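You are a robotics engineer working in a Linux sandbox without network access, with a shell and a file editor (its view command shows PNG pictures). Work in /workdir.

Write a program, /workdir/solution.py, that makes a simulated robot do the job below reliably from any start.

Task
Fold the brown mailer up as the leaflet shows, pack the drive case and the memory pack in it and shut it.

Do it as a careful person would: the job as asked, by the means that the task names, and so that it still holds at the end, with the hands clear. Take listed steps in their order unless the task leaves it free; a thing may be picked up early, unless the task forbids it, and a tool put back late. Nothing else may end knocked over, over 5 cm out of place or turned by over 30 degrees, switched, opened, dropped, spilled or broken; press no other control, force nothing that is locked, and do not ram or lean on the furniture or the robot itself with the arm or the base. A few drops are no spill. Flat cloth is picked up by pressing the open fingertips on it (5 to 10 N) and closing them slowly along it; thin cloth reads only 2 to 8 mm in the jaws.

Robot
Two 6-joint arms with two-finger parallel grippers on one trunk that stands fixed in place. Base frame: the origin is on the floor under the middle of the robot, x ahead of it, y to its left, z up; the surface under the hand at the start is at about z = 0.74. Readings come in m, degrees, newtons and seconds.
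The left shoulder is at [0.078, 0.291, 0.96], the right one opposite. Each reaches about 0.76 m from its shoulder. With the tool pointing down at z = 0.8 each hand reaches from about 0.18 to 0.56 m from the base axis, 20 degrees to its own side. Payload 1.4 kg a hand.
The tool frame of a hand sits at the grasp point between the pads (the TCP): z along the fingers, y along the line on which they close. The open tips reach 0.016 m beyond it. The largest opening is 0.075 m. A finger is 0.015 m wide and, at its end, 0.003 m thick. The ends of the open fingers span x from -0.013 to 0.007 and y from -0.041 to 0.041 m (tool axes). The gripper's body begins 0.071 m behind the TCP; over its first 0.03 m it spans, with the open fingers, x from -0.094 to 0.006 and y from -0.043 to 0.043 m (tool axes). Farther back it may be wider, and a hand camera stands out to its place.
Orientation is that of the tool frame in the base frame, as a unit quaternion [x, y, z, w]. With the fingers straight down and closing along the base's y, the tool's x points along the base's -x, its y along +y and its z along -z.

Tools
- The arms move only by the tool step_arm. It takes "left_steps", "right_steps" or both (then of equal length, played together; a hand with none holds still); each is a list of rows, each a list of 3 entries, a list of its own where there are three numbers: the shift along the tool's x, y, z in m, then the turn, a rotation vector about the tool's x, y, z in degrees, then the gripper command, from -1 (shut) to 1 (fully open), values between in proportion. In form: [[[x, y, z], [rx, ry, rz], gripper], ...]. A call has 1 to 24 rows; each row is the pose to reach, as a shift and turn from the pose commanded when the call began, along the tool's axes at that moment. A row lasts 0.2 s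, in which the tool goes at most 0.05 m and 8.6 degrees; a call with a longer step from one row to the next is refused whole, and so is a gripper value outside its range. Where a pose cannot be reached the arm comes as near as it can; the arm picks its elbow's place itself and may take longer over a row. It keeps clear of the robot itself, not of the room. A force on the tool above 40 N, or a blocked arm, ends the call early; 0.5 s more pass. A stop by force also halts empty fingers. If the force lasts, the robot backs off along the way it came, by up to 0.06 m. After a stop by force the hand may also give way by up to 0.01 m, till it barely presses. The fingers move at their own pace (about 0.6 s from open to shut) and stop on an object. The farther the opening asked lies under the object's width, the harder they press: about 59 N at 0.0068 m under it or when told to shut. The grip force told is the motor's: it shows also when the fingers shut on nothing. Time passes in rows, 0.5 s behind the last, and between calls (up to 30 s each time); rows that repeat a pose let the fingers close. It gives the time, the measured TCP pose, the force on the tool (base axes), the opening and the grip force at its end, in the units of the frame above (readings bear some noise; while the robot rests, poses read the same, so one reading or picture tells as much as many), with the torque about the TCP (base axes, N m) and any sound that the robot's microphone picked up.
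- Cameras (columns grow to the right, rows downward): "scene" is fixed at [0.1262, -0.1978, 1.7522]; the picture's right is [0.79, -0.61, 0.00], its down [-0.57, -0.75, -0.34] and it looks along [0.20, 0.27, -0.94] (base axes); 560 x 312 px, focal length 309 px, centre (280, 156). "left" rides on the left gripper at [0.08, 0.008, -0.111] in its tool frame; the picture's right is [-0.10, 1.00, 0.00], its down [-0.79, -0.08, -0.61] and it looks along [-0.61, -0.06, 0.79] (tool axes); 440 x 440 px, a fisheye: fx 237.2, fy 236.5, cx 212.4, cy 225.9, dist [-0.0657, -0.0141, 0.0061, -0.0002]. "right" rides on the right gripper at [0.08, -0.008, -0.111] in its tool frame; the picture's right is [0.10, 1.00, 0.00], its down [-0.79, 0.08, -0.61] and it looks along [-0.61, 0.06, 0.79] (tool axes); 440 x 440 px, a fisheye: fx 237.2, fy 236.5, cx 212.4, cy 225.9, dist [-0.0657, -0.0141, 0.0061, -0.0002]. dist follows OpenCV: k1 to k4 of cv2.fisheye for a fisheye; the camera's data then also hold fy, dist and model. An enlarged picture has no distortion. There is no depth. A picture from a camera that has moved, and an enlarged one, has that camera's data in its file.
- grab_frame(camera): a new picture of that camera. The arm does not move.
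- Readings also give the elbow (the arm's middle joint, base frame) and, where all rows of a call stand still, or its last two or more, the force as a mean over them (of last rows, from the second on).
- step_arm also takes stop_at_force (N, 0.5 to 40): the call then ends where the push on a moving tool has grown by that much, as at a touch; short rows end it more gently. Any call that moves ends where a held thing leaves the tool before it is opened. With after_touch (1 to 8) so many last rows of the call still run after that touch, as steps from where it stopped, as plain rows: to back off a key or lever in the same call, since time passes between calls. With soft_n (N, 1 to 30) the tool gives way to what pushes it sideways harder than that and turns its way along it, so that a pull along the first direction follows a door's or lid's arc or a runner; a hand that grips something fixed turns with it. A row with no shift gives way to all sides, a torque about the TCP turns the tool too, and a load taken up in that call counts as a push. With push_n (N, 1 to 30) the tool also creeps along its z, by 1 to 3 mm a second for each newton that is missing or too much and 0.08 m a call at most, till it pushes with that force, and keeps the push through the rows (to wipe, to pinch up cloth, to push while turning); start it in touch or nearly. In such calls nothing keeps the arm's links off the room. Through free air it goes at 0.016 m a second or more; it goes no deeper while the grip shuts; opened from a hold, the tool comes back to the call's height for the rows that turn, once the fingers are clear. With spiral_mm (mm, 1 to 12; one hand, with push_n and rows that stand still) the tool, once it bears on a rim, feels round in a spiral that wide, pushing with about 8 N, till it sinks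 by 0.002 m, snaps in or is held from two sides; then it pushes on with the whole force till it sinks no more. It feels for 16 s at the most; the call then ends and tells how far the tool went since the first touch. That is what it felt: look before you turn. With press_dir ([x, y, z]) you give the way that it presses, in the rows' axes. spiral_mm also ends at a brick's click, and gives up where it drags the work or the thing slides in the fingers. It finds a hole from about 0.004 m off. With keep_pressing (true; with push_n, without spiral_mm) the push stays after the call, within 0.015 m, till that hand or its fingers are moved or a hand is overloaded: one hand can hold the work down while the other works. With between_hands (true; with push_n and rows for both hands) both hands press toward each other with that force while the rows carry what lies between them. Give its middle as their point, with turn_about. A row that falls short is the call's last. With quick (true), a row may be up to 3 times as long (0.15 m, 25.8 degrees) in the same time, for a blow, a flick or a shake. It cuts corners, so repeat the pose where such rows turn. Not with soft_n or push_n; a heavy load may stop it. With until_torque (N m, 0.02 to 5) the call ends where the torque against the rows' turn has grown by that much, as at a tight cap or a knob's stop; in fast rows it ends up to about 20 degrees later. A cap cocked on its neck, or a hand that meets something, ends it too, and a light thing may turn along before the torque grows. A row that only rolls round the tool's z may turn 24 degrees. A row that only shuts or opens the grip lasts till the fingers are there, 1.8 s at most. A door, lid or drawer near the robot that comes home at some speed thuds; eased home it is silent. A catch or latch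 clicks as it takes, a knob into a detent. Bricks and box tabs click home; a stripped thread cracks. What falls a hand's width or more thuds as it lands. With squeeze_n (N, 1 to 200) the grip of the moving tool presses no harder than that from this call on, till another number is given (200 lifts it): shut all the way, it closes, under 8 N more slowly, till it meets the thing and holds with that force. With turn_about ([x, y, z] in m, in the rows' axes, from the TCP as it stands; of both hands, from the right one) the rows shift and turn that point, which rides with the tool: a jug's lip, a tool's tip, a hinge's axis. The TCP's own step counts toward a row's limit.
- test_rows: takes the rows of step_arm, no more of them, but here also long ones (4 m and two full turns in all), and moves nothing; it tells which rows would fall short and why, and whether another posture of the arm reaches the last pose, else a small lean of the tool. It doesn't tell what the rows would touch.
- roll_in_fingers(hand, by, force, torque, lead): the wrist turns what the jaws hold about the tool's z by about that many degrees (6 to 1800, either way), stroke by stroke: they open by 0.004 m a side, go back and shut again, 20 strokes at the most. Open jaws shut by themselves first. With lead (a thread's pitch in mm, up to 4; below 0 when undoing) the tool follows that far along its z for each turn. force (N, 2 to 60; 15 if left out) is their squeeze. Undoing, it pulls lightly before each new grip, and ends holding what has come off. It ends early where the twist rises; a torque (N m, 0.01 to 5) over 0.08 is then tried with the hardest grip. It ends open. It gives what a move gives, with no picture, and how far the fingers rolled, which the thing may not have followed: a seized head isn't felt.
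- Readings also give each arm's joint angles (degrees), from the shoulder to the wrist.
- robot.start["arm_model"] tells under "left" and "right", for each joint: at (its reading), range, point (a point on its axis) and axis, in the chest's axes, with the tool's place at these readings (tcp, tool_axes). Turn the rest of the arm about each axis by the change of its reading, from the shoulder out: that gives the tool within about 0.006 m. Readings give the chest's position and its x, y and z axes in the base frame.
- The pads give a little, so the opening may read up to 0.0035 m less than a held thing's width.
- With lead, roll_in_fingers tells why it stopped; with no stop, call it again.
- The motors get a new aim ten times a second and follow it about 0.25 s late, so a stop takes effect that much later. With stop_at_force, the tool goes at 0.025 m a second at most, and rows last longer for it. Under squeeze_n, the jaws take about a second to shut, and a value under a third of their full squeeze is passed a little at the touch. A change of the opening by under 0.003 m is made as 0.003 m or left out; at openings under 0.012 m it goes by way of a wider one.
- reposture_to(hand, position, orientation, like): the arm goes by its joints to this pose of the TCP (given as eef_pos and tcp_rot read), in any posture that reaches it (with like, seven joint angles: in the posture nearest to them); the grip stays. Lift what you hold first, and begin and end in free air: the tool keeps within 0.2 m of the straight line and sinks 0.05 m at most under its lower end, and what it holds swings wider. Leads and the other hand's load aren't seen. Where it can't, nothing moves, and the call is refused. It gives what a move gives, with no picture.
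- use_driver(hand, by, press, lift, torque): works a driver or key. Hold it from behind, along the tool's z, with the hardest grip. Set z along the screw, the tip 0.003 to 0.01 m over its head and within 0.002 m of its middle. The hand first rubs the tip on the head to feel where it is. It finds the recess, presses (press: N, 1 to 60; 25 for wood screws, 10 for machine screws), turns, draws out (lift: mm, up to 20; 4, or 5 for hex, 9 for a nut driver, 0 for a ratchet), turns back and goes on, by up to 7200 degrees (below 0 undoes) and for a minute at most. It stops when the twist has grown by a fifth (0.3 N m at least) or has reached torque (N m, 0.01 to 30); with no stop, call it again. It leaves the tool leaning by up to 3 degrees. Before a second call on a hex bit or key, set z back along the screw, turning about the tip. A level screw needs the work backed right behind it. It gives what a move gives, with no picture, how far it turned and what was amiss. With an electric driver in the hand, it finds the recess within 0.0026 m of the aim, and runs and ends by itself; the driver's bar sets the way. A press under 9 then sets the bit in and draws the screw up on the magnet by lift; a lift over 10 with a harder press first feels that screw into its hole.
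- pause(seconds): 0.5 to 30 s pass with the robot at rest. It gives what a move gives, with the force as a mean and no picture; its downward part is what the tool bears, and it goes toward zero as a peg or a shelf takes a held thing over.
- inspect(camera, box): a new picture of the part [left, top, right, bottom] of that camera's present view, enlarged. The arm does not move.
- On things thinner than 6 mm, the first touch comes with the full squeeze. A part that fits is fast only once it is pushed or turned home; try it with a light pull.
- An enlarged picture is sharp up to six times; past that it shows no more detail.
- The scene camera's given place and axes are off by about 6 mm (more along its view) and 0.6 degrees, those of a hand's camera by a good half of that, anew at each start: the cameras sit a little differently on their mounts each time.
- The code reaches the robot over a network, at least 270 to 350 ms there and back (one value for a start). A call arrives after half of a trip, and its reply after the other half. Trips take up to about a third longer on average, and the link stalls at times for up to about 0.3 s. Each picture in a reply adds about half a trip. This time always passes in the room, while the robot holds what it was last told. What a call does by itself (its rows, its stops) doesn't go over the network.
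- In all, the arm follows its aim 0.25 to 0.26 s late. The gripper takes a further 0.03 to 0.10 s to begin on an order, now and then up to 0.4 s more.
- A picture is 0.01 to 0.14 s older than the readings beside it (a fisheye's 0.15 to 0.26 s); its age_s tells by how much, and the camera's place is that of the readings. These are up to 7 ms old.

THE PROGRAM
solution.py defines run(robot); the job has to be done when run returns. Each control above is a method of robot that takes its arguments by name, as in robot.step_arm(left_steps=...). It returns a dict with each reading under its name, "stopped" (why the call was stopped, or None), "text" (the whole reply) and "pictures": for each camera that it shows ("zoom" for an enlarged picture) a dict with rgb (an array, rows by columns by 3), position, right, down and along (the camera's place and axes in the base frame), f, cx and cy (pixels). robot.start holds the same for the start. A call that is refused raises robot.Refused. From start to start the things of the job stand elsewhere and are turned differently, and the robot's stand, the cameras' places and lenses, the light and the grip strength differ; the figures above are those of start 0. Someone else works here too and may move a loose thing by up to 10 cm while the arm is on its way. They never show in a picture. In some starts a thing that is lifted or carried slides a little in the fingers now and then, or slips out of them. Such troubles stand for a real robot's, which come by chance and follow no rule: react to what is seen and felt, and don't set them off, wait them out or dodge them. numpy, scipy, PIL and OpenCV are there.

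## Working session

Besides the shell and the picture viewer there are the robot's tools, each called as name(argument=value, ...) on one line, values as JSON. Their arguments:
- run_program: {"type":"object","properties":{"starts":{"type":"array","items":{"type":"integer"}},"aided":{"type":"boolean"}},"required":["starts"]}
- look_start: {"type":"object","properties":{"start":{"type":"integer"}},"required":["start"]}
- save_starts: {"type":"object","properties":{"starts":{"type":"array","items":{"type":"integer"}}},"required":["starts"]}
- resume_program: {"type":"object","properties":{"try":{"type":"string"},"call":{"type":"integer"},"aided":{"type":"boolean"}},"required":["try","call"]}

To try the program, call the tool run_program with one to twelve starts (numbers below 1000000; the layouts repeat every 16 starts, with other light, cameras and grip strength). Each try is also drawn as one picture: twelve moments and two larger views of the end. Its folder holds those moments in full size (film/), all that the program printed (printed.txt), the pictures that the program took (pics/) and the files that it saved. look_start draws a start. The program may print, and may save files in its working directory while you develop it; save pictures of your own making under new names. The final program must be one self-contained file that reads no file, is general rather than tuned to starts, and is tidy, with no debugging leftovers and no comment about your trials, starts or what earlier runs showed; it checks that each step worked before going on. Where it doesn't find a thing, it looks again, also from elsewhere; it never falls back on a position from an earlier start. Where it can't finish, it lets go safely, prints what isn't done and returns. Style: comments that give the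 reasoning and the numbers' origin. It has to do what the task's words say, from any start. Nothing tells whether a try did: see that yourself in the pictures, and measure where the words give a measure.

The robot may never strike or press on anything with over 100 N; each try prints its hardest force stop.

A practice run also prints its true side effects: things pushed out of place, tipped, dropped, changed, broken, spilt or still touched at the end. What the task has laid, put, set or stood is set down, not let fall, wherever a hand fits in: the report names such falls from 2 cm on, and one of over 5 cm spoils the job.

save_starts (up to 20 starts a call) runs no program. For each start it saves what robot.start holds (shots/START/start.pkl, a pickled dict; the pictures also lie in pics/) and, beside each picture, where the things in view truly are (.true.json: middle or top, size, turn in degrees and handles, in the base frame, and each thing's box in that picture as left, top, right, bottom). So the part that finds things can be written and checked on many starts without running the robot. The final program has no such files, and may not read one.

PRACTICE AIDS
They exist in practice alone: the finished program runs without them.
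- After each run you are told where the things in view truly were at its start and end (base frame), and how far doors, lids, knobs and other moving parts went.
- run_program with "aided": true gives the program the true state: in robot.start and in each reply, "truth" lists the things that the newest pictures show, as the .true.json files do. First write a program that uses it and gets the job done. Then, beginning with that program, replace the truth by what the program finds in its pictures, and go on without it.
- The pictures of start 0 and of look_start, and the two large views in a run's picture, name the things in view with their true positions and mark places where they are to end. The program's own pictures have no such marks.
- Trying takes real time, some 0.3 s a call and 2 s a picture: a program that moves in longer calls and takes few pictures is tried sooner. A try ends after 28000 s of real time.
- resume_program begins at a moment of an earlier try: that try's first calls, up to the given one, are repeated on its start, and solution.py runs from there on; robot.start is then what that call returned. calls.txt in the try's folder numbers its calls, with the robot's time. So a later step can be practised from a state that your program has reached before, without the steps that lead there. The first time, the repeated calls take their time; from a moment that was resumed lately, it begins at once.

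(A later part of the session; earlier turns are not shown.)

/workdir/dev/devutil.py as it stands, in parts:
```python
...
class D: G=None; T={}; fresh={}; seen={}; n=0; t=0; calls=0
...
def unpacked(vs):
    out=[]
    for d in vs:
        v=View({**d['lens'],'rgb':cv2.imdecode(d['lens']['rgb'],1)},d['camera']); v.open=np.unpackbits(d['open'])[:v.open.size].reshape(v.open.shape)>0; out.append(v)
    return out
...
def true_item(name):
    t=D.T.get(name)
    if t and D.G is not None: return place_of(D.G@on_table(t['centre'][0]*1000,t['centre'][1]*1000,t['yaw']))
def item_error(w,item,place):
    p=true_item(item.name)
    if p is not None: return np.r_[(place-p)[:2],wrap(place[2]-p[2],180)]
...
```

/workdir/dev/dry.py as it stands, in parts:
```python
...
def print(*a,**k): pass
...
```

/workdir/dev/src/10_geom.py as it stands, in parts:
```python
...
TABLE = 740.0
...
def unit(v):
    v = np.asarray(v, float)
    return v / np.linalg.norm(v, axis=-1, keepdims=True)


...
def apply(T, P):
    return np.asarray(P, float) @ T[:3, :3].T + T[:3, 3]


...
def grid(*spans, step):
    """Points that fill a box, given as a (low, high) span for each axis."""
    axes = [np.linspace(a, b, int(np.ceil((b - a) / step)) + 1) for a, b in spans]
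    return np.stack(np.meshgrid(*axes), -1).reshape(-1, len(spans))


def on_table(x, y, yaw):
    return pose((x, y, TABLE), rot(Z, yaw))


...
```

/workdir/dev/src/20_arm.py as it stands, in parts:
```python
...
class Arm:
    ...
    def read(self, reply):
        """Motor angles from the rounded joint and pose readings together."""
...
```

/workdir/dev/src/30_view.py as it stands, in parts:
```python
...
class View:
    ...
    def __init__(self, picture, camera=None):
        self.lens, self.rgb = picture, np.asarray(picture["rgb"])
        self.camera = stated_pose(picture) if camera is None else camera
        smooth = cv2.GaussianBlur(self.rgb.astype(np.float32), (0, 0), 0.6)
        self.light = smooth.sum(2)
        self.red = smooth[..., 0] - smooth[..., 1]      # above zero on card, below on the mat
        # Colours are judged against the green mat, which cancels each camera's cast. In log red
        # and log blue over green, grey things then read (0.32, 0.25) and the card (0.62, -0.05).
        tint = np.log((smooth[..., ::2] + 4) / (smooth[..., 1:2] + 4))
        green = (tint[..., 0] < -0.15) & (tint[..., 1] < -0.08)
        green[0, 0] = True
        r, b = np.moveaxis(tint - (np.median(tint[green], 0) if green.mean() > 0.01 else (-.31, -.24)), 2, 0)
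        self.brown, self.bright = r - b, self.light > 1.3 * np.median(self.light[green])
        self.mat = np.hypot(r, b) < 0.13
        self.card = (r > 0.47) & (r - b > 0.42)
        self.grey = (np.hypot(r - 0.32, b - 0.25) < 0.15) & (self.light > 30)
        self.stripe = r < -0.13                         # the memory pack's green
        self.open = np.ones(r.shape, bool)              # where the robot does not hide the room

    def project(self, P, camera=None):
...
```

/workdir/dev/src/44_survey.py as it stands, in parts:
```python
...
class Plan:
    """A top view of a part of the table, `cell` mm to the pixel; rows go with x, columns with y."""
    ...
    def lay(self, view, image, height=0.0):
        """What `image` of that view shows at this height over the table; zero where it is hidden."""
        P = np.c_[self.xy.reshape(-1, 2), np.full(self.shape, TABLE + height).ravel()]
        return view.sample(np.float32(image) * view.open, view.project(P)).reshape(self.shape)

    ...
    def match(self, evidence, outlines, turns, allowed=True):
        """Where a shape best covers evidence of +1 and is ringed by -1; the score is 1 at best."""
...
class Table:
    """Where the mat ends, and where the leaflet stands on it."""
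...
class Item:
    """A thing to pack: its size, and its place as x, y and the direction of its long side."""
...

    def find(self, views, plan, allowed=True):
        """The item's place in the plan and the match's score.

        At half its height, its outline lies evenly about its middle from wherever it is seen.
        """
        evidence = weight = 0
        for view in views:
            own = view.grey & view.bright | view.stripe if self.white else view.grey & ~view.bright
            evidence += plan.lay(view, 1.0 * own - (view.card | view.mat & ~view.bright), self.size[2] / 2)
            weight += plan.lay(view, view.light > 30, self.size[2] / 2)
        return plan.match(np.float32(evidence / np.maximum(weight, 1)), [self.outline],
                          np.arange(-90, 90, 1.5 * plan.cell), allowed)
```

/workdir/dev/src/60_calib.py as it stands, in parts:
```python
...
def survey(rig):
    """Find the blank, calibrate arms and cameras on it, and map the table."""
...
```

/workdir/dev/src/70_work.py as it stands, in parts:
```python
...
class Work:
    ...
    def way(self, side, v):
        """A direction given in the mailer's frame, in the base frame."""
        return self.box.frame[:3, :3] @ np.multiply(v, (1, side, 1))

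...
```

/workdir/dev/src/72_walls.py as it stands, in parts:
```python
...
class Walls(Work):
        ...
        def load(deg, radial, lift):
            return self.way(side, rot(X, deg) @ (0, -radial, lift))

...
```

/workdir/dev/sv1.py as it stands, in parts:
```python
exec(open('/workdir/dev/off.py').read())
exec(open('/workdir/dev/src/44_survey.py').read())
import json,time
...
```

```bash
cd /workdir && cat dev/src/77_pack.py dev/src/78_lid.py dev/src/80_run.py
```

```text
# ------------------------------------------------------------------ the things to pack

class Packing(Work):
    """Finds the two items, moves them out of the way of the folding, and lays them in the mailer."""
    SQUEEZE = 20    # N: ample for things of this size, and light enough for a carton

    def search(self, item, views=()):
        """Find the item anywhere on the table; where the views do not show it, the hands look round."""
        rig, table = self.rig, self.table
        for side, y in ((0, 0), (1, 300), (-1, 300), (1, 60), (-1, 60)):
            if side:
                self.go(side, hand((420, side * y, 990), -30 * side), OPEN)
                views = [rig.look(self.arm[side])]
                self.stand_by(side)
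            place, score = item.find(views or [rig.overview()], table.plan, table.top & (table.leaflet > 10))
            print('search', item.name, place, round(score, 2))  # dbg
            if score > 0.6:
                item.place = place
                return
        raise Failed(f"the {item.name} was not found")

    def grasp(self, item, place, leans):
        """The best way to take the item when it lies at `place`: (side, hand in the item's frame)."""
        things, options = cKDTree(self.things(item)), []
        side = 1 if place[1] > 0 else -1
        arm = self.arm[side]
        for lean in leans:
            for turn in (0, 180):
                grasp = pose(R=rot(Z, turn)) @ hand(Z, 0, lean)
                T = on_table(*place) @ grasp
                room = min(things.query(hand_points(T, item.size[1] + 16))[0].min(), gap_to_stand(T) - 5)
                if room > 1 and max(arm.angles_for(shifted(T, z * Z), arm.home)[1] for z in (0, 60)) < 1:
                    options.append((min(room, 20) - abs(wrap(place[2] + turn + 15 * side)) / 10, side, grasp))
            if options:
                return max(options, key=lambda option: option[0])[1:]

    def pick(self, item, leans):
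        """Take the item across its middle, after a last look from right above it."""
        rig = self.rig
        for _ in range(6):
            found = self.grasp(item, item.place, leans)
            require(found, f"no hand gets at the {item.name}")
            side, grasp = found
            arm, was = self.arm[side], item.place
            self.go(side, shifted(on_table(*was) @ grasp, 55 * Z), OPEN)
            place, score = item.find([rig.look(arm)], Plan(was[:2], (170, 170), 2.0))
            print('over', item.name, place, round(score, 2), item_error(self, item, place))  # dbg
            if score < 0.6:
                self.stand_by(side)
                self.search(item)
                continue
            item.place = np.r_[place[:2], was[2] + wrap(place[2] - was[2], 180)]
            if np.abs(item.place - was).max() < 10:
                break
        T = on_table(*item.place) @ grasp
        near = shifted(T, 25 * Z)
        rig.move({arm: stroke(arm.goal, near, 12) + stroke(near, T, 7)})
        rig.settle(arm)
        for _ in range(4):      # a light grip shuts slowly
            before = arm.opening
            rig.move({arm: [(T, NO_LOAD, SHUT)] * 5}, squeeze_n=self.SQUEEZE)
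            if before - arm.opening < 0.5:
                break
        note(self, arm, f'{item.name} {arm.opening}')  # dbg
        rig.carrying = True
        self.holds(side, item)
        return side, grasp

    def holds(self, side, item):
        if abs(self.arm[side].opening - item.size[1]) > 4:
            raise Slipped(f"the {item.name} is not in the fingers")

    def set_down(self, side, item, T):
        """Lower the item till it bears on what is under it, let go and rise clear of it."""
        rig, arm = self.rig, self.arm[side]
        rig.move({arm: stroke(arm.goal, T, 5) + [(T, -1.5 * Z)] * 2})
        note(self, arm, 'down')  # dbg
        rig.carrying, loose = False, grip_for(item.size[1] + 7)
        rig.move({arm: [(T, NO_LOAD, loose)] * 4 + stroke(T, shifted(T, 24 * Z), 8)}, squeeze_n=200)

    def shift(self, item, taken):
        """Put the item on the nearest free spot of the table outside the cells `taken`."""
        table, plan = self.table, self.table.plan
        for other in self.items:
            if other is not item:
                taken = taken | plan.cover([other.outline], on_table(*other.place))
        room = np.minimum(np.minimum(plan.distance(taken), table.leaflet - 30) - item.size[0] / 2, table.inside - 35)
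        cost = np.linalg.norm(plan.xy - item.place[:2], axis=2) + 25 * np.maximum(15 - room, 0)
        cost[plan.xy[..., 1] * item.place[1] < 0] = np.inf
        spots = plan.xy[::3, ::3].reshape(-1, 2)[cost[::3, ::3].argsort(None)[:40]]
        places = (np.r_[xy, -turn * np.sign(xy[1])] for xy in spots for turn in (10, 70))
        place = next((p for p in places if all(self.grasp(item, p, [lean]) for lean in (5, item.lean))), None)
        require(place is not None, f"there is no room to put the {item.name} aside")
        print('shift', item.name, item.place, place)  # dbg
        side, grasp = self.pick(item, (item.lean, 15, 30, 0))
        arm = self.arm[side]
        if grasp[0, 0] > 0:     # taken the other way round
            place[2] += 180
        T, held = on_table(*place) @ grasp, apply(inv(arm.goal), item.points())
        self.rig.move({arm: stroke(arm.goal, shifted(arm.goal, 15 * Z), 8)})
        self.rig.move({arm: free_way(self.rig, arm, shifted(T, 15 * Z), self.things(item), held, 10)})
        self.holds(side, item)
        self.set_down(side, item, T)
        item.place = place
        self.stand_by(side)

    def clear_away(self, frames):
        """Move the items off where the blank, on its way through `frames`, and low hands will come."""
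        plan = self.table.plan
        taken = plan.cover([rectangle(180, 330, -260, -100)], frames[-1])       # the hand under the lid
        taken |= plan.cover([rectangle(-90, 80, -225, 225), rectangle(-40, 40, -285, 285)], on_table(*BENCH))
        for F in frames:
            taken |= plan.cover(BLANK, F)
        for item in self.items:
            if (self.table.at(plan.distance(taken), item.points()).min() < 12
                    or not self.grasp(item, item.place, [item.lean])):
                self.shift(item, taken)

    def put(self, item, u, v, turn, roll):
        """Carry the item to the mailer's side, over the wall and down to (u, v) on its floor."""
        rig, box = self.rig, self.box
        side, _ = self.pick(item, [item.lean])
        arm = self.arm[side]

        def at(*spot):
            return box.frame @ pose(spot, rot(-Y, roll) @ rot(Z, -turn * side)) @ hand(Z, 0, item.lean)

        held = apply(inv(arm.goal), item.points())
        rig.move({arm: stroke(arm.goal, shifted(arm.goal, 18 * Z), 9)})
        path = free_way(rig, arm, at(-20, 190 * side, 18), self.things(item), held, 12)
        for spot, speed in (((-20, 185 * side, 80), 24), ((u - 10, 0.6 * v, 80), 24), ((u, 0.6 * v, 70), 10),
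                            ((u, 0.6 * v, 32), 14), ((u, v, 28), 6)):
            path += stroke(path[-1], at(*spot), speed)
        rig.move({arm: path})
        rig.settle(arm)
        note(self, arm, 'over'); rig.look(arm)  # dbg
        self.holds(side, item)
        self.set_down(side, item, at(u, v, THICK + item.size[1] / 2 * roll * DEG))
        item.place = place_of(box.frame @ pose((u, v, 0), rot(Z, turn)))
        return side

    def run(self):
        """The memory pack goes crosswise to one end, the drive case lengthwise to the other."""
        rig, box = self.rig, self.box
        memory, drive = self.items
        for side in self.arm:
            self.stand_by(side)
        self.look({"lid": 0})
        end = 1 if memory.place[1] > 0 else -1
        side = self.put(memory, 0, 30 * end, 0, 0)

        # The open fingers have no room nearer to the wall, so they shut and push the pack on.
        def finger(v, z):
            return box.hand(end, (0, v, z), 0, memory.lean)

        arm = self.arm[side]
        rig.move({arm: [(finger(-4, 34), NO_LOAD, SHUT)] * 4 + stroke(finger(-4, 34), finger(-4, 10), 8)
                  + stroke(finger(-4, 10), finger(32, 10), 5)})
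        rig.settle(arm)
        rig.move({arm: [finger(20, 10)] + stroke(finger(20, 10), shifted(finger(20, 90), self.way(1, -25 * X)), 20)})
        self.stand_by(side)
        self.look()
        in_box(self)  # dbg
        side = self.put(drive, 11, -25 * end, 90, 14)
        arm = self.arm[side]
        rig.move({arm: stroke(arm.goal, arm.goal @ pose(-70 * Z), 20)})
        self.look()
        in_box(self)  # dbg


# ------------------------------------------------------------------ the lid

class Lid(Work):
    """Leaflet, steps 6 and 7.

    The lid has no catch: it stays shut because the flap springs against the front wall. So the
    flap is never folded by more than it takes to get it in, and the wings just to a right angle.
    """
    UPRIGHT = Mailer((0, 0, 0)).panel_poses({"back": 90}, np.eye(4))["lid"]
    # The way in, with the fingertips astride lid and flap: their angles, the opening, the hand's
    # roll, and the force downward and toward the lid that the two creases then take.
    ROOF = np.array([(16, 52, 64, 0, 0, 0), (19, 68, 64, -4, 1.4, 0), (23, 90, 62, -8, 2.5, 0.8),
                     (25, 108, 58, -10, 3.2, 1.5), (27, 117, 51, -10, 3.5, 1.3), (34, 117, 48.5, 0, 3.2, 0),
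                     (45, 117, 47, 13, 2.4, 0), (56, 117, 47, 20, 2.1, 0), (66, 115, 48, 26, 2.1, 0)])

    def on_lid(self, T):
        """Carry a pose given for the upright lid along to where the lid leans."""
        return self.box.panel_poses()["lid"] @ inv(self.box.frame @ self.UPRIGHT) @ T

    def pinch_lid(self, side):
        """Take the upright lid by one wing, with the fingertips reaching past the wing's crease."""
        T = self.on_lid(self.box.hand(side, (54, 66, 98), -90, 70, -90))
        before = shifted(T, self.way(side, (0, 85, 20)))
        self.rig.move({self.arm[side]: self.reach(side, before, grip_for(44)) + stroke(before, T, 15)
                       + [(T, NO_LOAD, SHUT)] * 6})
        self.pinched(side, "the lid")

    def bend(self, arm, at, first, last, force, most, lead=20):
        """Push a panel round its crease; at(angle) gives the pose, the way to push and the grip.

        The arm is as soft as the card, so the command stays just ahead of the angle that the
        hand has truly reached, and the force grows as long as the hand trails.
        """
        reached = aim = first
        for _ in range(int(abs(last - first) / lead) + 12):
            goal = min(last, max(aim, reached + lead))
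            self.push(arm, [(T, force * way, grip) for T, way, grip in map(at, steps(aim, goal, 8))])
            aim = goal
            tips, way = [apply(at(a)[0], TIP * Z) for a in (aim, aim - 10)], at(aim - 5)[1]
            lag = (tips[0] - apply(arm.loaded_pose(), TIP * Z)) @ way
            reached = aim - 10 * lag / ((tips[0] - tips[1]) @ way)
            if (aim == last and reached > last - 4) or (force >= most and (aim == last or aim - reached > lead)):
                break
            force = np.clip(force + min(0.25 * lag, 1.2), 1, most)
        note(self, arm, f'bent {aim:.0f} {reached:.0f} F{force:.1f}')  # dbg

    def steer(self, arm, legs, most=3):
        """Go through lists of (pose, force, grip); between them, add the force that was missing."""
        extra = np.zeros(3)
        for leg in legs:
            self.rig.move({arm: [(T, force + extra, grip) for T, force, grip in leg]})
            lag = apply(arm.goal, TIP * Z) - apply(arm.loaded_pose(), TIP * Z)
            extra = np.clip(extra + 0.2 * lag, -most, most)
            note(self, arm, f'{lag}')  # dbg

    def straddle(self, panel, ahead, past, opening):
        """An open hand at a wing or the flap; its near pad ends `ahead` of the lid, `past` the crease."""
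        if panel == "flap":
            side, at, lean, roll = 1, (54 - ahead, 18, 167 - past), 36, np.interp(past, (-35, 0), (14, 0))
        else:
            side, at, lean, roll = panel[1], (54 - ahead, 82 - past, 106), np.interp(past, (-20, 35), (62, 80)), 0
        return self.on_lid(self.box.hand(side, at, -90, lean, -90, (0, -opening / 2, TIP), roll))

    def crack_at(self, panel, deg, final=32, clear=0.0):
        """Pose, way to push and grip; from 125 degrees on, the hand goes straight in, 1 mm a degree."""
        arc = min(deg, 125)
        (out, ahead), (back, behind) = polar(41, arc), polar(1, arc - 90)
        off = clear + np.interp(deg, (0, 90, 125), (6, 3, 1.4))
        past, ahead = deg - arc - out - off * back, ahead + off * behind
        ahead = np.interp(deg, (125, 150), (ahead, final - 1.4))
        opening = np.interp(deg, (100, 125, 150), (56, 42, final))
        T = self.straddle(panel, ahead, past, opening)
        way = self.straddle(panel, ahead - behind * (deg < 125), past + back, opening) - T
        return T, unit(way[:3, 3]), grip_for(opening)

    def crack(self, side, panel, last, force, most, final=32):
        """Bring the open hand to a wing or the flap and fold it with the far pad."""
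        arm = self.arm[side]
        first, _, grip = self.crack_at(panel, 0, final, 16)
        before = first @ pose(-25 * Z)
        self.rig.move({arm: self.reach(side, before, grip) + stroke(before, first, 15)
                       + [first, self.crack_at(panel, 0, final, 6)[0]]})
        self.bend(arm, lambda a: self.crack_at(panel, a, final), 0, last, force, most)

    def fold_wing(self, side, final=31):
        """Fold a wing till it and the lid fit between jaws `final` mm apart; it springs back to square."""
        arm, wing = self.arm[side], ("wing", side)
        self.crack(side, wing, 150, 3, 8, final)
        self.push(arm, [(arm.goal, NO_LOAD, arm.grip)] * 2)
        self.dwell(6)
        note(self, arm, f'dwelt {arm.opening}')  # dbg
        self.push(arm, [(self.straddle(wing, *row), NO_LOAD, grip_for(row[2])) for row in (
            (final, 48, final + 2), (45, 48, 52), *((60, past, 70) for past in (46, 40, 20, 0, -25, -50)))])

    def fold_flap(self):
        self.crack(1, "flap", 110, 6, 10)
        self.dwell(4)
        note(self, self.rig.left, 'dwelt')  # dbg
        rows = [(self.crack_at("flap", a), np.interp(a, (70, 100), (0, 2))) for a in steps(110, 45, 9)]
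        self.push(self.rig.left, [(T, force * way, grip) for (T, way, grip), force in rows])

    def flap_hand(self, lid, flap):
        """The left hand on the faces of the flap."""
        upright = Mailer(self.box.place).panel_poses({"back": 90})["flap"]
        T = self.box.hand(1, (54, 25, 182), -90, 45, -90)
        return self.box.panel_poses({"lid": lid, "flap": flap})["flap"] @ inv(upright) @ T

    def pinch_flap(self):
        T = self.flap_hand(0, 44)
        before = T @ pose(-70 * Z)
        self.rig.move({self.rig.left: self.reach(1, before, grip_for(50)) + [before] + stroke(before, T, 15)
                       + [(T, NO_LOAD, SHUT)] * 6})
        self.pinched(1, "the flap")

    def hold_ridge(self, side, force):
        """Press on a side wall's outer edge, which finds its way between the slightly open tips."""
        rig, arm = self.rig, self.arm[side]
        T = self.box.hand(side, (20, 95, 58.5), 0, 45, -90, (0, 4, TIP))
        before = T @ pose(-30 * Z)
        rig.move({arm: self.reach(side, before, grip_for(8)) + stroke(before, T @ pose(-10 * Z), 7)})
        rig.settle(arm)
        rig.move({arm: stroke(arm.goal, T, 4) + [(T, self.way(side, (0, -1, -f))) for f in steps(0, force, 3)]})

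    def lean_lid(self):
        """Draw the lid forward by the flap, so that it stays leaning, and let go."""
        left = self.rig.left

        def lean(a, force):
            P = self.box.panel_poses({"lid": a})["lid"]
            along = min(7, force / np.tan(max(a, 1) * DEG))     # with this the load is downward only
            return self.flap_hand(a, np.interp(a, (20, 38), (46, 35))), force * P[:3, 2] - along * P[:3, 0], SHUT

        stops = (0, 12, 22, 30, 38, 38)
        self.steer(left, [[lean(a, min(2.4, 0.5 + a / 6)) for a in steps(p, q, 3)] for p, q in zip(stops, stops[1:])])
        self.dwell(6)
        T = lean(22, 0)[0]
        self.rig.move({left: [lean(a, (a - 22) / 8) for a in steps(38, 22, 3)]
                       + [(T, NO_LOAD, grip_for(g)) for g in (12, 24, 36, 36)] + stroke(T, T @ pose(-55 * Z), 15)})

    def roof_row(self, k, above=0.0):
        """The waypoint at row k of ROOF; the near fingertip is 42 mm down the flap."""
        lid, flap, opening, roll, down, back = (np.interp(k, range(len(self.ROOF)), c) for c in self.ROOF.T)
        at = apply(self.box.panel_poses({"lid": lid, "flap": flap})["flap"], (219.5 + 42, 15, 0))
        R = self.box.hand(1, 0 * Z, -90, 36, -90, roll=roll)[:3, :3]
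        return pose(at + above * Z - R @ (0, -opening / 2, TIP), R), self.way(1, (back, 0, -down)), grip_for(opening)

    def tuck_flap(self):
        """Bring the lid down with the flap bent under it, till the flap is inside the front wall."""
        first = self.roof_row(0, 30)
        self.rig.move({self.rig.left: self.reach(1, first[0], first[2]) + [first]
                       + [self.roof_row(0, h) for h in steps(30, 0, 7)]})
        self.steer(self.rig.left, [[self.roof_row(k) for k in steps(row, row + 1, 0.25)]
                                   for row in range(len(self.ROOF) - 1)])

    def lid_hand(self, deg, opening=68, roll=-7):
        """The left hand's far pad on the lid: its pose, the way to push and the grip."""
        lid = self.box.panel_poses({"lid": deg})["lid"]
        R = self.box.hand(1, 0 * Z, -90, 36, -90, roll=roll)[:3, :3]
        return pose(apply(lid, (181.5, 18, 0)) - R @ (0, opening / 2, TIP), R), lid[:3, 2], grip_for(opening)

    def press_shut(self):
        """Take the near finger off the flap and push the lid home with the far one."""
        rig, left = self.rig, self.rig.left
        rows = [self.lid_hand(67, 48, roll) for roll in steps(26, 0, 6)]
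        rows += [self.lid_hand(68, g, (48 - g) / 3) for g in steps(48, 68, 4)]
        rig.move({left: [(T, -3.5 * Z, grip) for T, _, grip in rows]})
        self.bend(left, self.lid_hand, 68, 92, 4, 10, 10)
        rig.move({left: [(left.goal, -8 * Z)]})
        self.dwell(8)
        note(self, left, 'dwelt')  # dbg
        rig.move({left: [(left.goal, -3 * Z), left.goal] + stroke(left.goal, shifted(left.goal, 70 * Z), 8)})

    def run(self):
        rig, box, right = self.rig, self.box, self.rig.right
        self.go(1, box.hand(1, (0, 200, 110), -60, 40, -90))
        self.pinch_lid(-1)
        self.look({"lid": 0})
        self.hold(-1)
        self.press(-1, 5)
        self.fold_wing(1)
        self.look({"lid": 0, ("wing", 1): 87})
        self.fold_flap()
        self.look({"lid": 0, "flap": 66})
        self.pinch_flap()
        T, self.holder = right.goal, None
        rig.move({right: [T, T] + [(T, NO_LOAD, grip_for(20))] * 3
                  + stroke(T, shifted(T, self.way(-1, (0, 90, 20))), 20)})
        self.look({"lid": 0, "flap": 46, ("wing", 1): 87})
        self.hold(1)
        self.press(1, 7)
        self.fold_wing(-1)
        self.look({"lid": 0, "flap": 46, ("wing", -1): 87})
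        self.holder = None
        self.hold_ridge(-1, 18)
        self.lean_lid()
        self.look({"lid": 20, "flap": 54, ("wing", 1): 87, ("wing", -1): 87})
        self.tuck_flap()
        self.look({"lid": 66, "flap": 115})
        require(box.fold["lid"] > 58 and box.fold["flap"] > 95, "the flap did not go in")
        self.press_shut()
        self.look({"lid": 90, "flap": 90})
        self.rise(-1, 40)
        for side in self.arm:
            self.stand_by(side)
        self.dwell(10)
        self.look({"lid": 90, "flap": 90})


def run(robot):
    rig = Rig(robot)
    box, table, views = survey(rig)
    items = [Item("memory pack", (84, 44, 17), True, 30), Item("drive case", (104, 38, 16), False, 8)]
    walls, sides, packing, lid = (part(rig, box, table, items) for part in (Walls, Sides, Packing, Lid))
    surveyed(walls, views)  # dbg
    for item in items:
        packing.search(item, views)
    print('flat', walls.flat_place())  # dbg
    packing.clear_away(walls.drag_frames(walls.flat_place()))
    for part in (walls, sides, packing, lid):
        keep(part, type(part).__name__)  # dbg
        part.run()
```

```bash
cd /workdir && cat dev/devutil.py dev/build.sh dev/off.py dev/x1.py dev/pr.sh dev/last.sh; ls runs | tail -8; ls runs/074_start0 runs/074_start0/pics; cat runs/074_start0/printed.txt
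```

```text
# ---- development helpers
import pickle, base64, sys, zlib
np.set_printoptions(precision=1,suppress=True,linewidth=200)
def tname(k):
    if isinstance(k,tuple): return 'brown mailer '+('left ' if k[1]>0 else 'right ')+{'outer':'outer wall','top':'wall top','inner':'inner wall','wing':'lid wing'}.get(k[0],k[0])
    return 'brown mailer '+{'front':'front wall','back':'back wall','flap':'tuck flap'}.get(k,k)
def short(k): return (k[0].replace('front ear','fe').replace('back ear','be')+('L' if k[1]>0 else 'R')) if isinstance(k,tuple) else k
def truth_of(r): return {t['name']:t for t in r.get('truth',[])}
class D: G=None; T={}; fresh={}; seen={}; n=0; t=0; calls=0
def saw(r):
    T=truth_of(r); D.T.update(T); D.fresh.update(T); D.t=r.get('t',D.t)
def changes(T):
    new=[k for k in PANELS if tname(k) in T and abs(T[tname(k)]['now']-D.seen.get(k,0))>1.9]
    D.seen.update({k:T[tname(k)]['now'] for k in new})
    return ' '.join(f"{short(k)}={D.seen[k]:.0f}" for k in new)
def true_frame(T):
    m=T.get('brown mailer')
    if not m: return None
    A=[(0,0)];B=[m['centre'][:2]]
    for k,p in (('front',(-54,0)),('back',(54,0)),(('outer',1),(0,93)),(('outer',-1),(0,-93))):
        if tname(k) in T: A.append(p);B.append(T[tname(k)]['pivot'][:2])
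    A=np.array(A,float);B=np.array(B)*1000; a=A-A.mean(0);b=B-B.mean(0); y0=(m['yaw']+90)*DEG
    yaw=np.degrees(np.arctan2((a[:,0]*b[:,1]-a[:,1]*b[:,0]).sum()+8000*np.sin(y0),(a*b).sum()+8000*np.cos(y0)))
    return on_table(*(B.mean(0)-rot(Z,yaw)[:2,:2]@A.mean(0)),yaw)
def true_state(T):
    F=true_frame(T)
    if F is None or D.G is None: return None,{}
    return place_of(D.G@F),{'floor':T['brown mailer']['tilt'],**{k:T[tname(k)]['now'] for k in PANELS if tname(k) in T}}
def packed(views): return [dict(lens={**v.lens,'rgb':cv2.imencode('.png',v.rgb)[1]},camera=v.camera,open=np.packbits(v.open)) for v in views]
def unpacked(vs):
    out=[]
    for d in vs:
        v=View({**d['lens'],'rgb':cv2.imdecode(d['lens']['rgb'],1)},d['camera']); v.open=np.unpackbits(d['open'])[:v.open.size].reshape(v.open.shape)>0; out.append(v)
    return out
def surveyed(w,views):
    F=true_frame(D.T)
    if F is not None: D.G=w.box.frame@inv(F); print('G',w.box.place-place_of(F))
    pickle.dump(dict(views=packed(views),place=w.box.place,truth=D.T,G=D.G),open('survey.pkl','wb')); D.fresh={}
def keep(w,name):
    print(f'--- {name} t={D.t:.0f} call {D.calls}')
    t=w.table
    d=dict(arms=[a.__dict__ for a in w.rig.arms],fix=w.rig.scene_fix,lens={**w.rig.scene.lens,'rgb':None},box=w.box.__dict__,items=[i.__dict__ for i in w.items],G=D.G,
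           top=np.packbits(t.top),leaf=np.packbits(t.leaflet==0),points=np.float32(t.points),holder=w.holder and w.holder.side,in_hand=w.in_hand)
    open(name+'.pkl','wb').write(zlib.compress(pickle.dumps(d)))
def restore(robot,blob,cls):
    d=pickle.loads(zlib.decompress(base64.b64decode(blob)))
    def new(c,x): o=c.__new__(c); o.__dict__.update(x); return o
    rig=new(Rig,dict(robot=robot,arms=[new(Arm,x) for x in d['arms']],clicks=0,carrying=False,scene_fix=d['fix'],scene=View({**d['lens'],'rgb':np.zeros((312,560,3),np.uint8)})))
    rig.left,rig.right=rig.arms; D.G=d['G']
    if robot: rig.take(robot.start)
    p=Plan(); un=lambda b:np.unpackbits(b)[:p.shape[0]*p.shape[1]].reshape(p.shape)>0
    table=new(Table,dict(plan=p,top=un(d['top']),inside=p.distance(~un(d['top'])),leaflet=p.distance(un(d['leaf'])),points=d['points']))
    w=cls(rig,new(Mailer,d['box']),table,[new(Item,x) for x in d['items']])
    w.holder,w.in_hand=d['holder'] and w.arm[d['holder']],d['in_hand']
    return w
def other(w,cls): return cls(w.rig,w.box,w.table,w.items)
def note(w,arm,label,pt=(0,0,TIP)):
    print('  ',label,apply(inv(w.box.frame),apply(arm.loaded_pose(),pt)),np.round(w.box.frame[:3,:3].T@arm.force),changes(truth_of(w.rig.reply)))
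def true_item(name):
    t=D.T.get(name)
    if t and D.G is not None: return place_of(D.G@on_table(t['centre'][0]*1000,t['centre'][1]*1000,t['yaw']))
def item_error(w,item,place):
    p=true_item(item.name)
    if p is not None: return np.r_[(place-p)[:2],wrap(place[2]-p[2],180)]
def in_box(w):
    for it in w.items:
        p=true_item(it.name)
        if p is not None: print('  in box',it.name,place_of(inv(D.G@true_frame(D.T))@on_table(*p)),D.T[it.name]['centre'][2],D.T[it.name]['tilt'])
USE_TRUTH=False
fit_really=globals().get('fit_mailer')
def fit_mailer(box,views,folds,*a,**k):
    D.n+=1; place,fold=true_state(D.fresh); was=box.place.copy(); f=sys._getframe(2)
    label=f"{type(f.f_locals.get('self')).__name__}.{f.f_code.co_name}+{f.f_lineno-f.f_code.co_firstlineno}"
    pickle.dump(dict(views=packed(views),box=box.__dict__,folds=folds,place=place,fold=fold,label=label,truth=D.fresh,G=D.G),open(f'look{D.n:02d}.pkl','wb'))
    out=fit_really(box,views,folds,*a,**k) if fit_really else None
    seen=' '.join(f"{short(k)}:{box.fold[k]:.0f}"+(f"({box.fold[k]-fold[k]:+.0f})" if k in fold else '') for k in folds)
    print(f'L{D.n}',label,box.place,'' if place is None else f'err {box.place-place}',seen,'q',getattr(box,'quality',[0])[0],'|',changes(D.fresh))
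    if USE_TRUTH and place is not None:
        box.place=place; box.fold.update({k:v for k,v in fold.items() if k!='floor' or k in folds})
    D.fresh={}
    return out
class Counted:
    def __init__(s,r): s.r=r; s.start=r.start; s.Refused=r.Refused
    def __getattr__(s,n):
        def call(**k):
            D.calls+=1; r=getattr(s.r,n)(**k); D.t=r.get('t',D.t); return r
        return call
run_really=run
def run(robot):
    try: run_really(Counted(robot))
    except Failed as e:
        import traceback; print('FAILED',e,[f.name for f in traceback.extract_tb(e.__traceback__)][2:-1])
#!/bin/bash
# build.sh experiment.py [state.pkl]
cd /workdir
cat dev/src/[1-8]*.py dev/devutil.py > solution.py
if [ -n "$2" ]; then echo "STATE='$(base64 -w0 $2)'" >> solution.py; fi
cat $1 >> solution.py
python3 -m py_compile solution.py
# offline access to the sources
import glob,pickle
exec(''.join(open(f).read() for f in sorted(glob.glob('/workdir/dev/src/[1-8]*.py')))+open('/workdir/dev/devutil.py').read())
def offline(path):
    class Rb: start={}
    return load_state(Rb,base64.b64encode(open(path,'rb').read()))
USE_TRUTH=True
#!/bin/bash
# pr.sh [regex of truth items to drop] : last run's print, shortened
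d=$(ls -dt /workdir/runs/*/ | head -1)
sed -E "s/ (${1:-xx})[LR]?=-?[0-9]+//g" $d/printed.txt | cut -c1-190
#!/bin/bash
# last.sh cols scale [n last pictures] [run dir]: montage of the program's pictures
cd /workdir; d=${4:-$(ls -dt runs/*/ | head -1)}
python3 dev/mont.py pics/m.png $1 $2 $(ls $d/pics/*.png | tail -${3:-8})
070_start3
071_start3
072_start3
073_start3
074_start0
074_start2
074_start7
074_start8
runs/074_start0:
calls.txt
film
film.png
pics
printed.txt
solution.py
survey.pkl

runs/074_start0/pics:
000_left.json
000_left.png
000_right.json
000_right.png
000_scene.json
000_scene.png
002_scene.json
002_scene.png
004_left.json
004_left.png
007_left.json
007_left.png
010_left.json
010_left.png
012_left.json
012_left.png
015_left.json
015_left.png
017_left.json
017_left.png
021_right.json
021_right.png
024_right.json
024_right.png
026_right.json
026_right.png
029_right.json
029_right.png
032_right.json
032_right.png
034_right.json
034_right.png
038_scene.json
038_scene.png
039_zoom.json
039_zoom.png
040_scene.json
040_scene.png
043_left.json
043_left.png
l 224 l 288 l 321 skip left 20 100
l 236 l 283 l 295 r 289 r 309 r 323 skip right 20 100
r 262 r 270 r 294 calibration [353.5  50.2 -11.6] [0.6 0.7 0.7 0.6 0.9 0.4] 2.6
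scene 366 [  3.1  -1.4 -12.2   0.1   0.1  -0.2]
G [-0.5 -3.4 -0.5]
search memory pack [ 421.3 -243.3   -4. ] 0.52
      way left 9 -inf [-70 150 220]
search memory pack [ 417. -253.   -3.] 0.58
      way right 9 -inf [ -70 -150  220]
FAILED the right hand does not reach [ 420. -300. 1006.] ['search', 'go']
```

```bash
cd /workdir && cat > dev/sv2.py <<'EOF'
exec(open('/workdir/dev/off.py').read())
import sys
tiles=[]
for s in sys.argv[1:]:
    d=pickle.load(open(f'/workdir/runs/{s}/survey.pkl','rb')); views=unpacked(d['views'])
    t=Table(views,on_table(*d['place'])); p=t.plan
    sc=views[-1]
    img=np.dstack([p.lay(sc,sc.rgb[...,c]) for c in (2,1,0)]).astype(np.uint8).copy()
    for m,c in ((t.top,(0,255,255)),(t.leaflet==0,(0,0,255))):
        cv2.drawContours(img,cv2.findContours(np.uint8(m),cv2.RETR_LIST,cv2.CHAIN_APPROX_NONE)[0],-1,c,1)
    tiles.append(cv2.resize(img[::-1,::-1],None,fx=2,fy=2,interpolation=cv2.INTER_NEAREST))
    print(s,[(k,v.get('centre'),v.get('size'),v.get('yaw')) for k,v in d['truth'].items() if 'mailer' not in k])
cv2.imwrite('/workdir/pics/m.png',np.vstack([np.hstack(tiles[i:i+2]) for i in range(0,len(tiles),2)]))
EOF
python3 dev/sv2.py 074_start0 074_start2 074_start7 074_start8
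```

```text
074_start0 [('drive case', [0.408, 0.379, 0.748], [0.104, 0.038, 0.016], 37.0), ('memory pack', [0.419, -0.237, 0.748], [0.084, 0.044, 0.017], 175.0), ('yellow plug', [0.614, -0.593, 0.745], [0.011, 0.011, 0.048], -86.0)]
074_start2 [('drive case', [0.515, 0.312, 0.748], [0.104, 0.038, 0.016], -113.0), ('memory pack', [0.518, -0.355, 0.748], [0.084, 0.044, 0.017], -94.0)]
074_start7 [('drive case', [0.354, 0.273, 0.748], [0.104, 0.038, 0.016], 0.0), ('memory pack', [0.382, -0.293, 0.748], [0.084, 0.044, 0.017], -162.0), ('yellow plug', [0.532, -0.685, 0.745], [0.011, 0.011, 0.048], -90.0)]
074_start8 [('drive case', [0.533, 0.308, 0.748], [0.104, 0.038, 0.016], 57.0), ('memory pack', [0.542, -0.396, 0.748], [0.084, 0.044, 0.017], 146.0)]
```

View /workdir/pics/m.png

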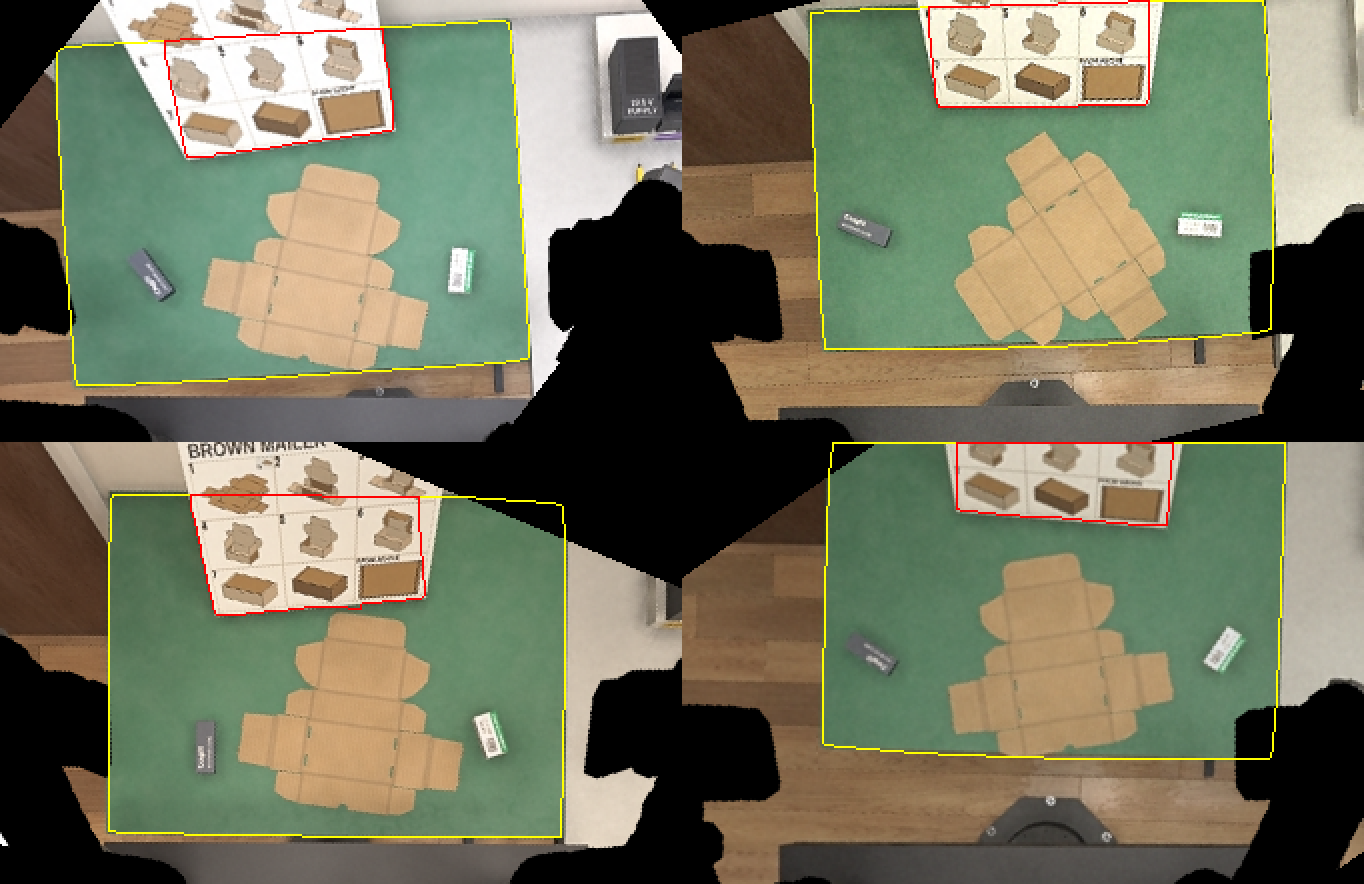

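```bash
cd /workdir && cat > dev/sv3.py <<'EOF'
exec(open('/workdir/dev/off.py').read())
import sys
rows=[]
for s in sys.argv[1:]:
    d=pickle.load(open(f'/workdir/runs/{s}/survey.pkl','rb')); views=unpacked(d['views']); D.T=d['truth']; D.G=d['G']
    for name in ('memory pack','drive case'):
        p=true_item(name); a=[];b=[]
        for v in views:
            uv=v.project([[p[0],p[1],TABLE+8]])[0]
            h,w=v.open.shape
            if not(15<uv[0]<w-15 and 15<uv[1]<h-15) or not v.open[int(uv[1]),int(uv[0])]: continue
            r=v.lens['f']*75/np.linalg.norm(v.camera[:3,3]-(p[0],p[1],TABLE))
            M=np.array([[60/r,0,60-uv[0]*60/r],[0,60/r,60-uv[1]*60/r]])
            cl=np.zeros(v.rgb.shape,np.uint8); cl[v.mat]=(0,90,0); cl[v.card]=(0,100,180); cl[v.grey&v.bright]=(255,255,255); cl[v.grey&~v.bright]=(255,80,80); cl[v.stripe]=(0,255,0); cl[v.mat&v.bright]=(0,180,180)
            a.append(cv2.warpAffine(v.rgb[...,::-1],M,(120,120),flags=cv2.INTER_NEAREST)); b.append(cv2.warpAffine(cl,M,(120,120),flags=cv2.INTER_NEAREST))
        z=[np.zeros((120,120,3),np.uint8)]*6
        rows.append(np.hstack((a[-6:]+z)[:6]+(b[-6:]+z)[:6]))
cv2.imwrite('/workdir/pics/m.png',np.vstack(rows))
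EOF
python3 dev/sv3.py 074_start0 074_start2 074_start7 074_start8
```

```text
(no output)
```

View /workdir/pics/m.png

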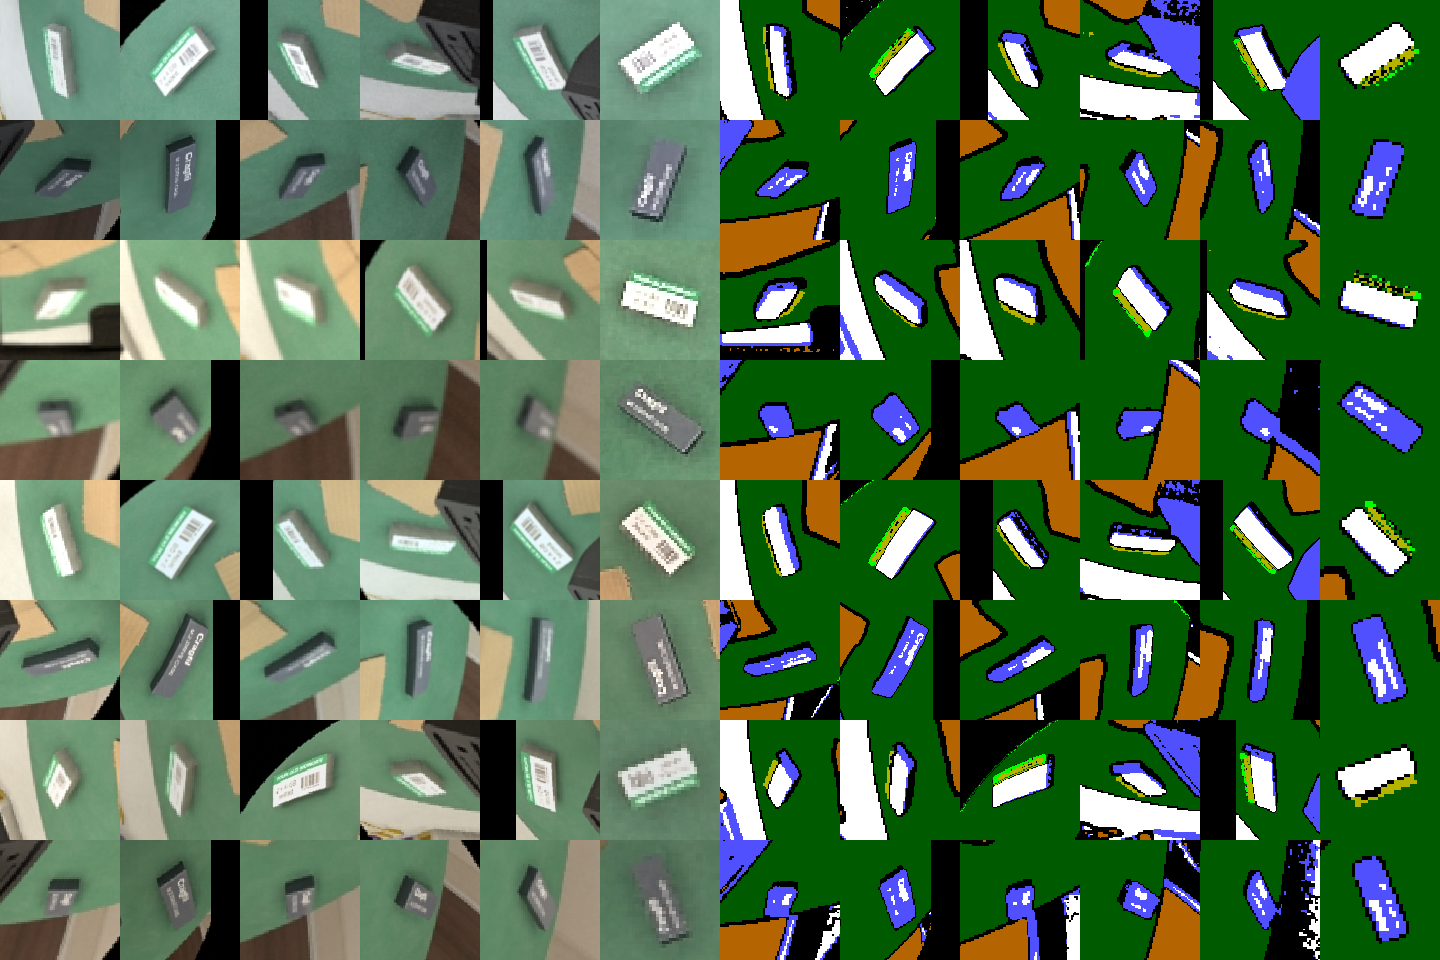

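```bash
cd /workdir && python3 - <<'EOF'
import re
p='dev/src/30_view.py'; s=open(p).read()
old=s[s.index("        self.brown, self.bright = r - b"):s.index("        self.open = np.ones")]
new='''        self.brown, self.mat = r - b, np.hypot(r, b) < 0.13
        self.card = (r > 0.47) & (r - b > 0.42)
        self.grey = (np.hypot(r - 0.32, b - 0.25) < 0.15) & (self.light > 30)
        # Brightness is judged against the mat nearby, as the light is uneven.
        weight, window = np.float32(self.mat + 0.02), (len(r) // 5,) * 2
        level = np.float32(np.where(self.mat, self.light, np.median(self.light[green])))
        self.bright = self.light > 1.25 * cv2.blur(level * weight, window) / cv2.blur(weight, window)
'''
s=s.replace(old,new); open(p,'w').write(s)
p='dev/src/44_survey.py'; s=open(p).read()
old=s[s.index("    def find(self, views, plan"):]
new='''    def evidence(self, view):
        """For each pixel, 1 if it can show the item and -1 if it shows mat or card."""
        own = np.where(view.bright == self.white, 1, 0.3 if self.white else -0.3)
        return np.float32(np.where(view.card | view.mat & ~view.bright, -1, own) * (view.light > 30) * view.open)

    def silhouette(self, view, frame):
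        a, b, c = self.size
        uv = view.project(apply(frame, grid((-a / 2, a / 2), (-b / 2, b / 2), (0, c), step=30)))
        hull = cv2.convexHull(np.int32((uv - 0.5).clip(-3000, 3000) * 8))
        return cv2.fillConvexPoly(np.zeros(view.open.shape, np.uint8), hull, 1, shift=3)

    def find(self, view, plan, allowed=True):
        """The item's place in the plan and the match's score, which is 0.7 to 0.9 where it shows well."""
        evidence = self.evidence(view)
        place, score = plan.match(plan.lay(view, evidence, self.size[2] / 2), [self.outline],
                                  np.arange(-90, 90, 1.5 * plan.cell), allowed)
        # The rim's mixed pixels count neither way.
        evidence = np.where(evidence == -1, -1, (view.grey | view.bright) & view.open)
        for step in (2, 1, 0.5):
            for axis in np.eye(3):
                place = max((place + k * step * axis for k in (0, -1, 1, -2, 2)),
                            key=lambda x: (evidence * self.silhouette(view, on_table(*x))).sum())
        return place, score


'''
s=s.replace(old,new); open(p,'w').write(s)
EOF
cat > dev/sv4.py <<'EOF'
exec(open('/workdir/dev/off.py').read())
import sys,time
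items = [Item("memory pack", (84, 44, 17), True, 30), Item("drive case", (104, 38, 16), False, 8)]
for s in sys.argv[1:]:
    d=pickle.load(open(f'/workdir/runs/{s}/survey.pkl','rb')); views=unpacked(d['views']); D.T=d['truth']; D.G=d['G']
    t=Table(views,on_table(*d['place'])); ok=t.top&(t.leaflet>10)
    for it in items:
        t0=time.time(); pl,sc=it.find(views[-1],t.plan,ok)
        far=np.linalg.norm(t.plan.xy-pl[:2],axis=2)>80
        print(s,it.name,item_error(None,it,pl),round(sc,2),'second',round(it.find(views[-1],t.plan,ok&far)[1],2),round(time.time()-t0,1))
        p=true_item(it.name)
        for v in views[:-1]:
            c=unit(v.camera[:3,3]-(p[0],p[1],TABLE)); uv=v.project([[p[0],p[1],TABLE]])[0]
            if c[2]>0.6 and (uv>30).all() and (uv<410).all():
                pl,sc=it.find(v,Plan(p[:2],(170,170),2.0)); print('      ',c[2].round(2),item_error(None,it,pl),round(sc,2))
EOF
python3 dev/sv4.py 074_start0 074_start2 074_start7 074_start8; cat dev/sv1.py | head -30; ls shots
```

```text
074_start0 memory pack [-0.9  2.   1. ] 0.78 second 0.55 0.3
       0.82 [ 1.8 -0.  -0.1] 0.79
       0.71 [ 1.3  1.1 -5.1] 0.58
074_start0 drive case [1.6 0.9 2.5] 0.72 second 0.3 0.3
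       0.8 [1.7 1.9 1.5] 0.73
       0.65 [1.2 4.4 2. ] 0.72
074_start2 memory pack [-2.6 -0.6  0.4] 0.78 second 0.52 0.4
       0.75 [-1.1  0.4 -1.3] 0.73
       0.66 [ 129.8 -157.    87.9] 0.49
074_start2 drive case [ 2.3 -4.1 -1.6] 0.78 second 0.31 0.4
       0.71 [ 1.6 -2.3 -0.7] 0.55
074_start7 memory pack [1.4 1.2 0. ] 0.8 second 0.54 0.3
       0.91 [1.8 1.3 0. ] 0.84
       0.76 [ 1.9  1.6 -0.8] 0.65
074_start7 drive case [ 0.3 -1.   0.5] 0.77 second 0.26 0.3
       0.88 [ 2.   5.  -0.5] 0.77
       0.73 [0.7 4.  3. ] 0.66
074_start8 memory pack [ 3.5  2.  -1.7] 0.83 second 0.52 0.2
       0.79 [0.  1.  0.3] 0.82
074_start8 drive case [-0.3 -2.   0.3] 0.74 second 0.34 0.3
       0.73 [4.  3.5 2.3] 0.67
exec(open('/workdir/dev/off.py').read())
exec(open('/workdir/dev/src/44_survey.py').read())
import json,time
for s in range(16):
    st=pickle.load(open(f'/workdir/shots/{s}/start.pkl','rb')); v=View(st['pictures']['scene'])
    T={}
    for f in glob.glob(f'/workdir/shots/{s}/pics/*.true.json'):
        d=json.load(open(f)); T.update({t['name']:t for t in (d['things'] if isinstance(d,dict) else d)})
    tp=lambda n,o=0:np.r_[np.array(T[n]['centre'][:2])*1000,T[n]['yaw']+o]
    t0=time.time(); p,sc=find_blank([v]); t1=time.time(); out=[f'{p-tp("brown mailer",90)} {sc:.2f}']
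    for it in (Item('memory pack',(84,44,17),True),Item('drive case',(104,38,16),False)):
        p,sc=it.find([v],Plan()); e=p-tp(it.name); e[2]=wrap(e[2],180); out.append(f'{e} {sc:.2f}')
    print(s,' | '.join(out),round(t1-t0,1),round(time.time()-t1,1))
0
1
10
11
12
13
14
15
2
3
4
5
6
7
8
9
```

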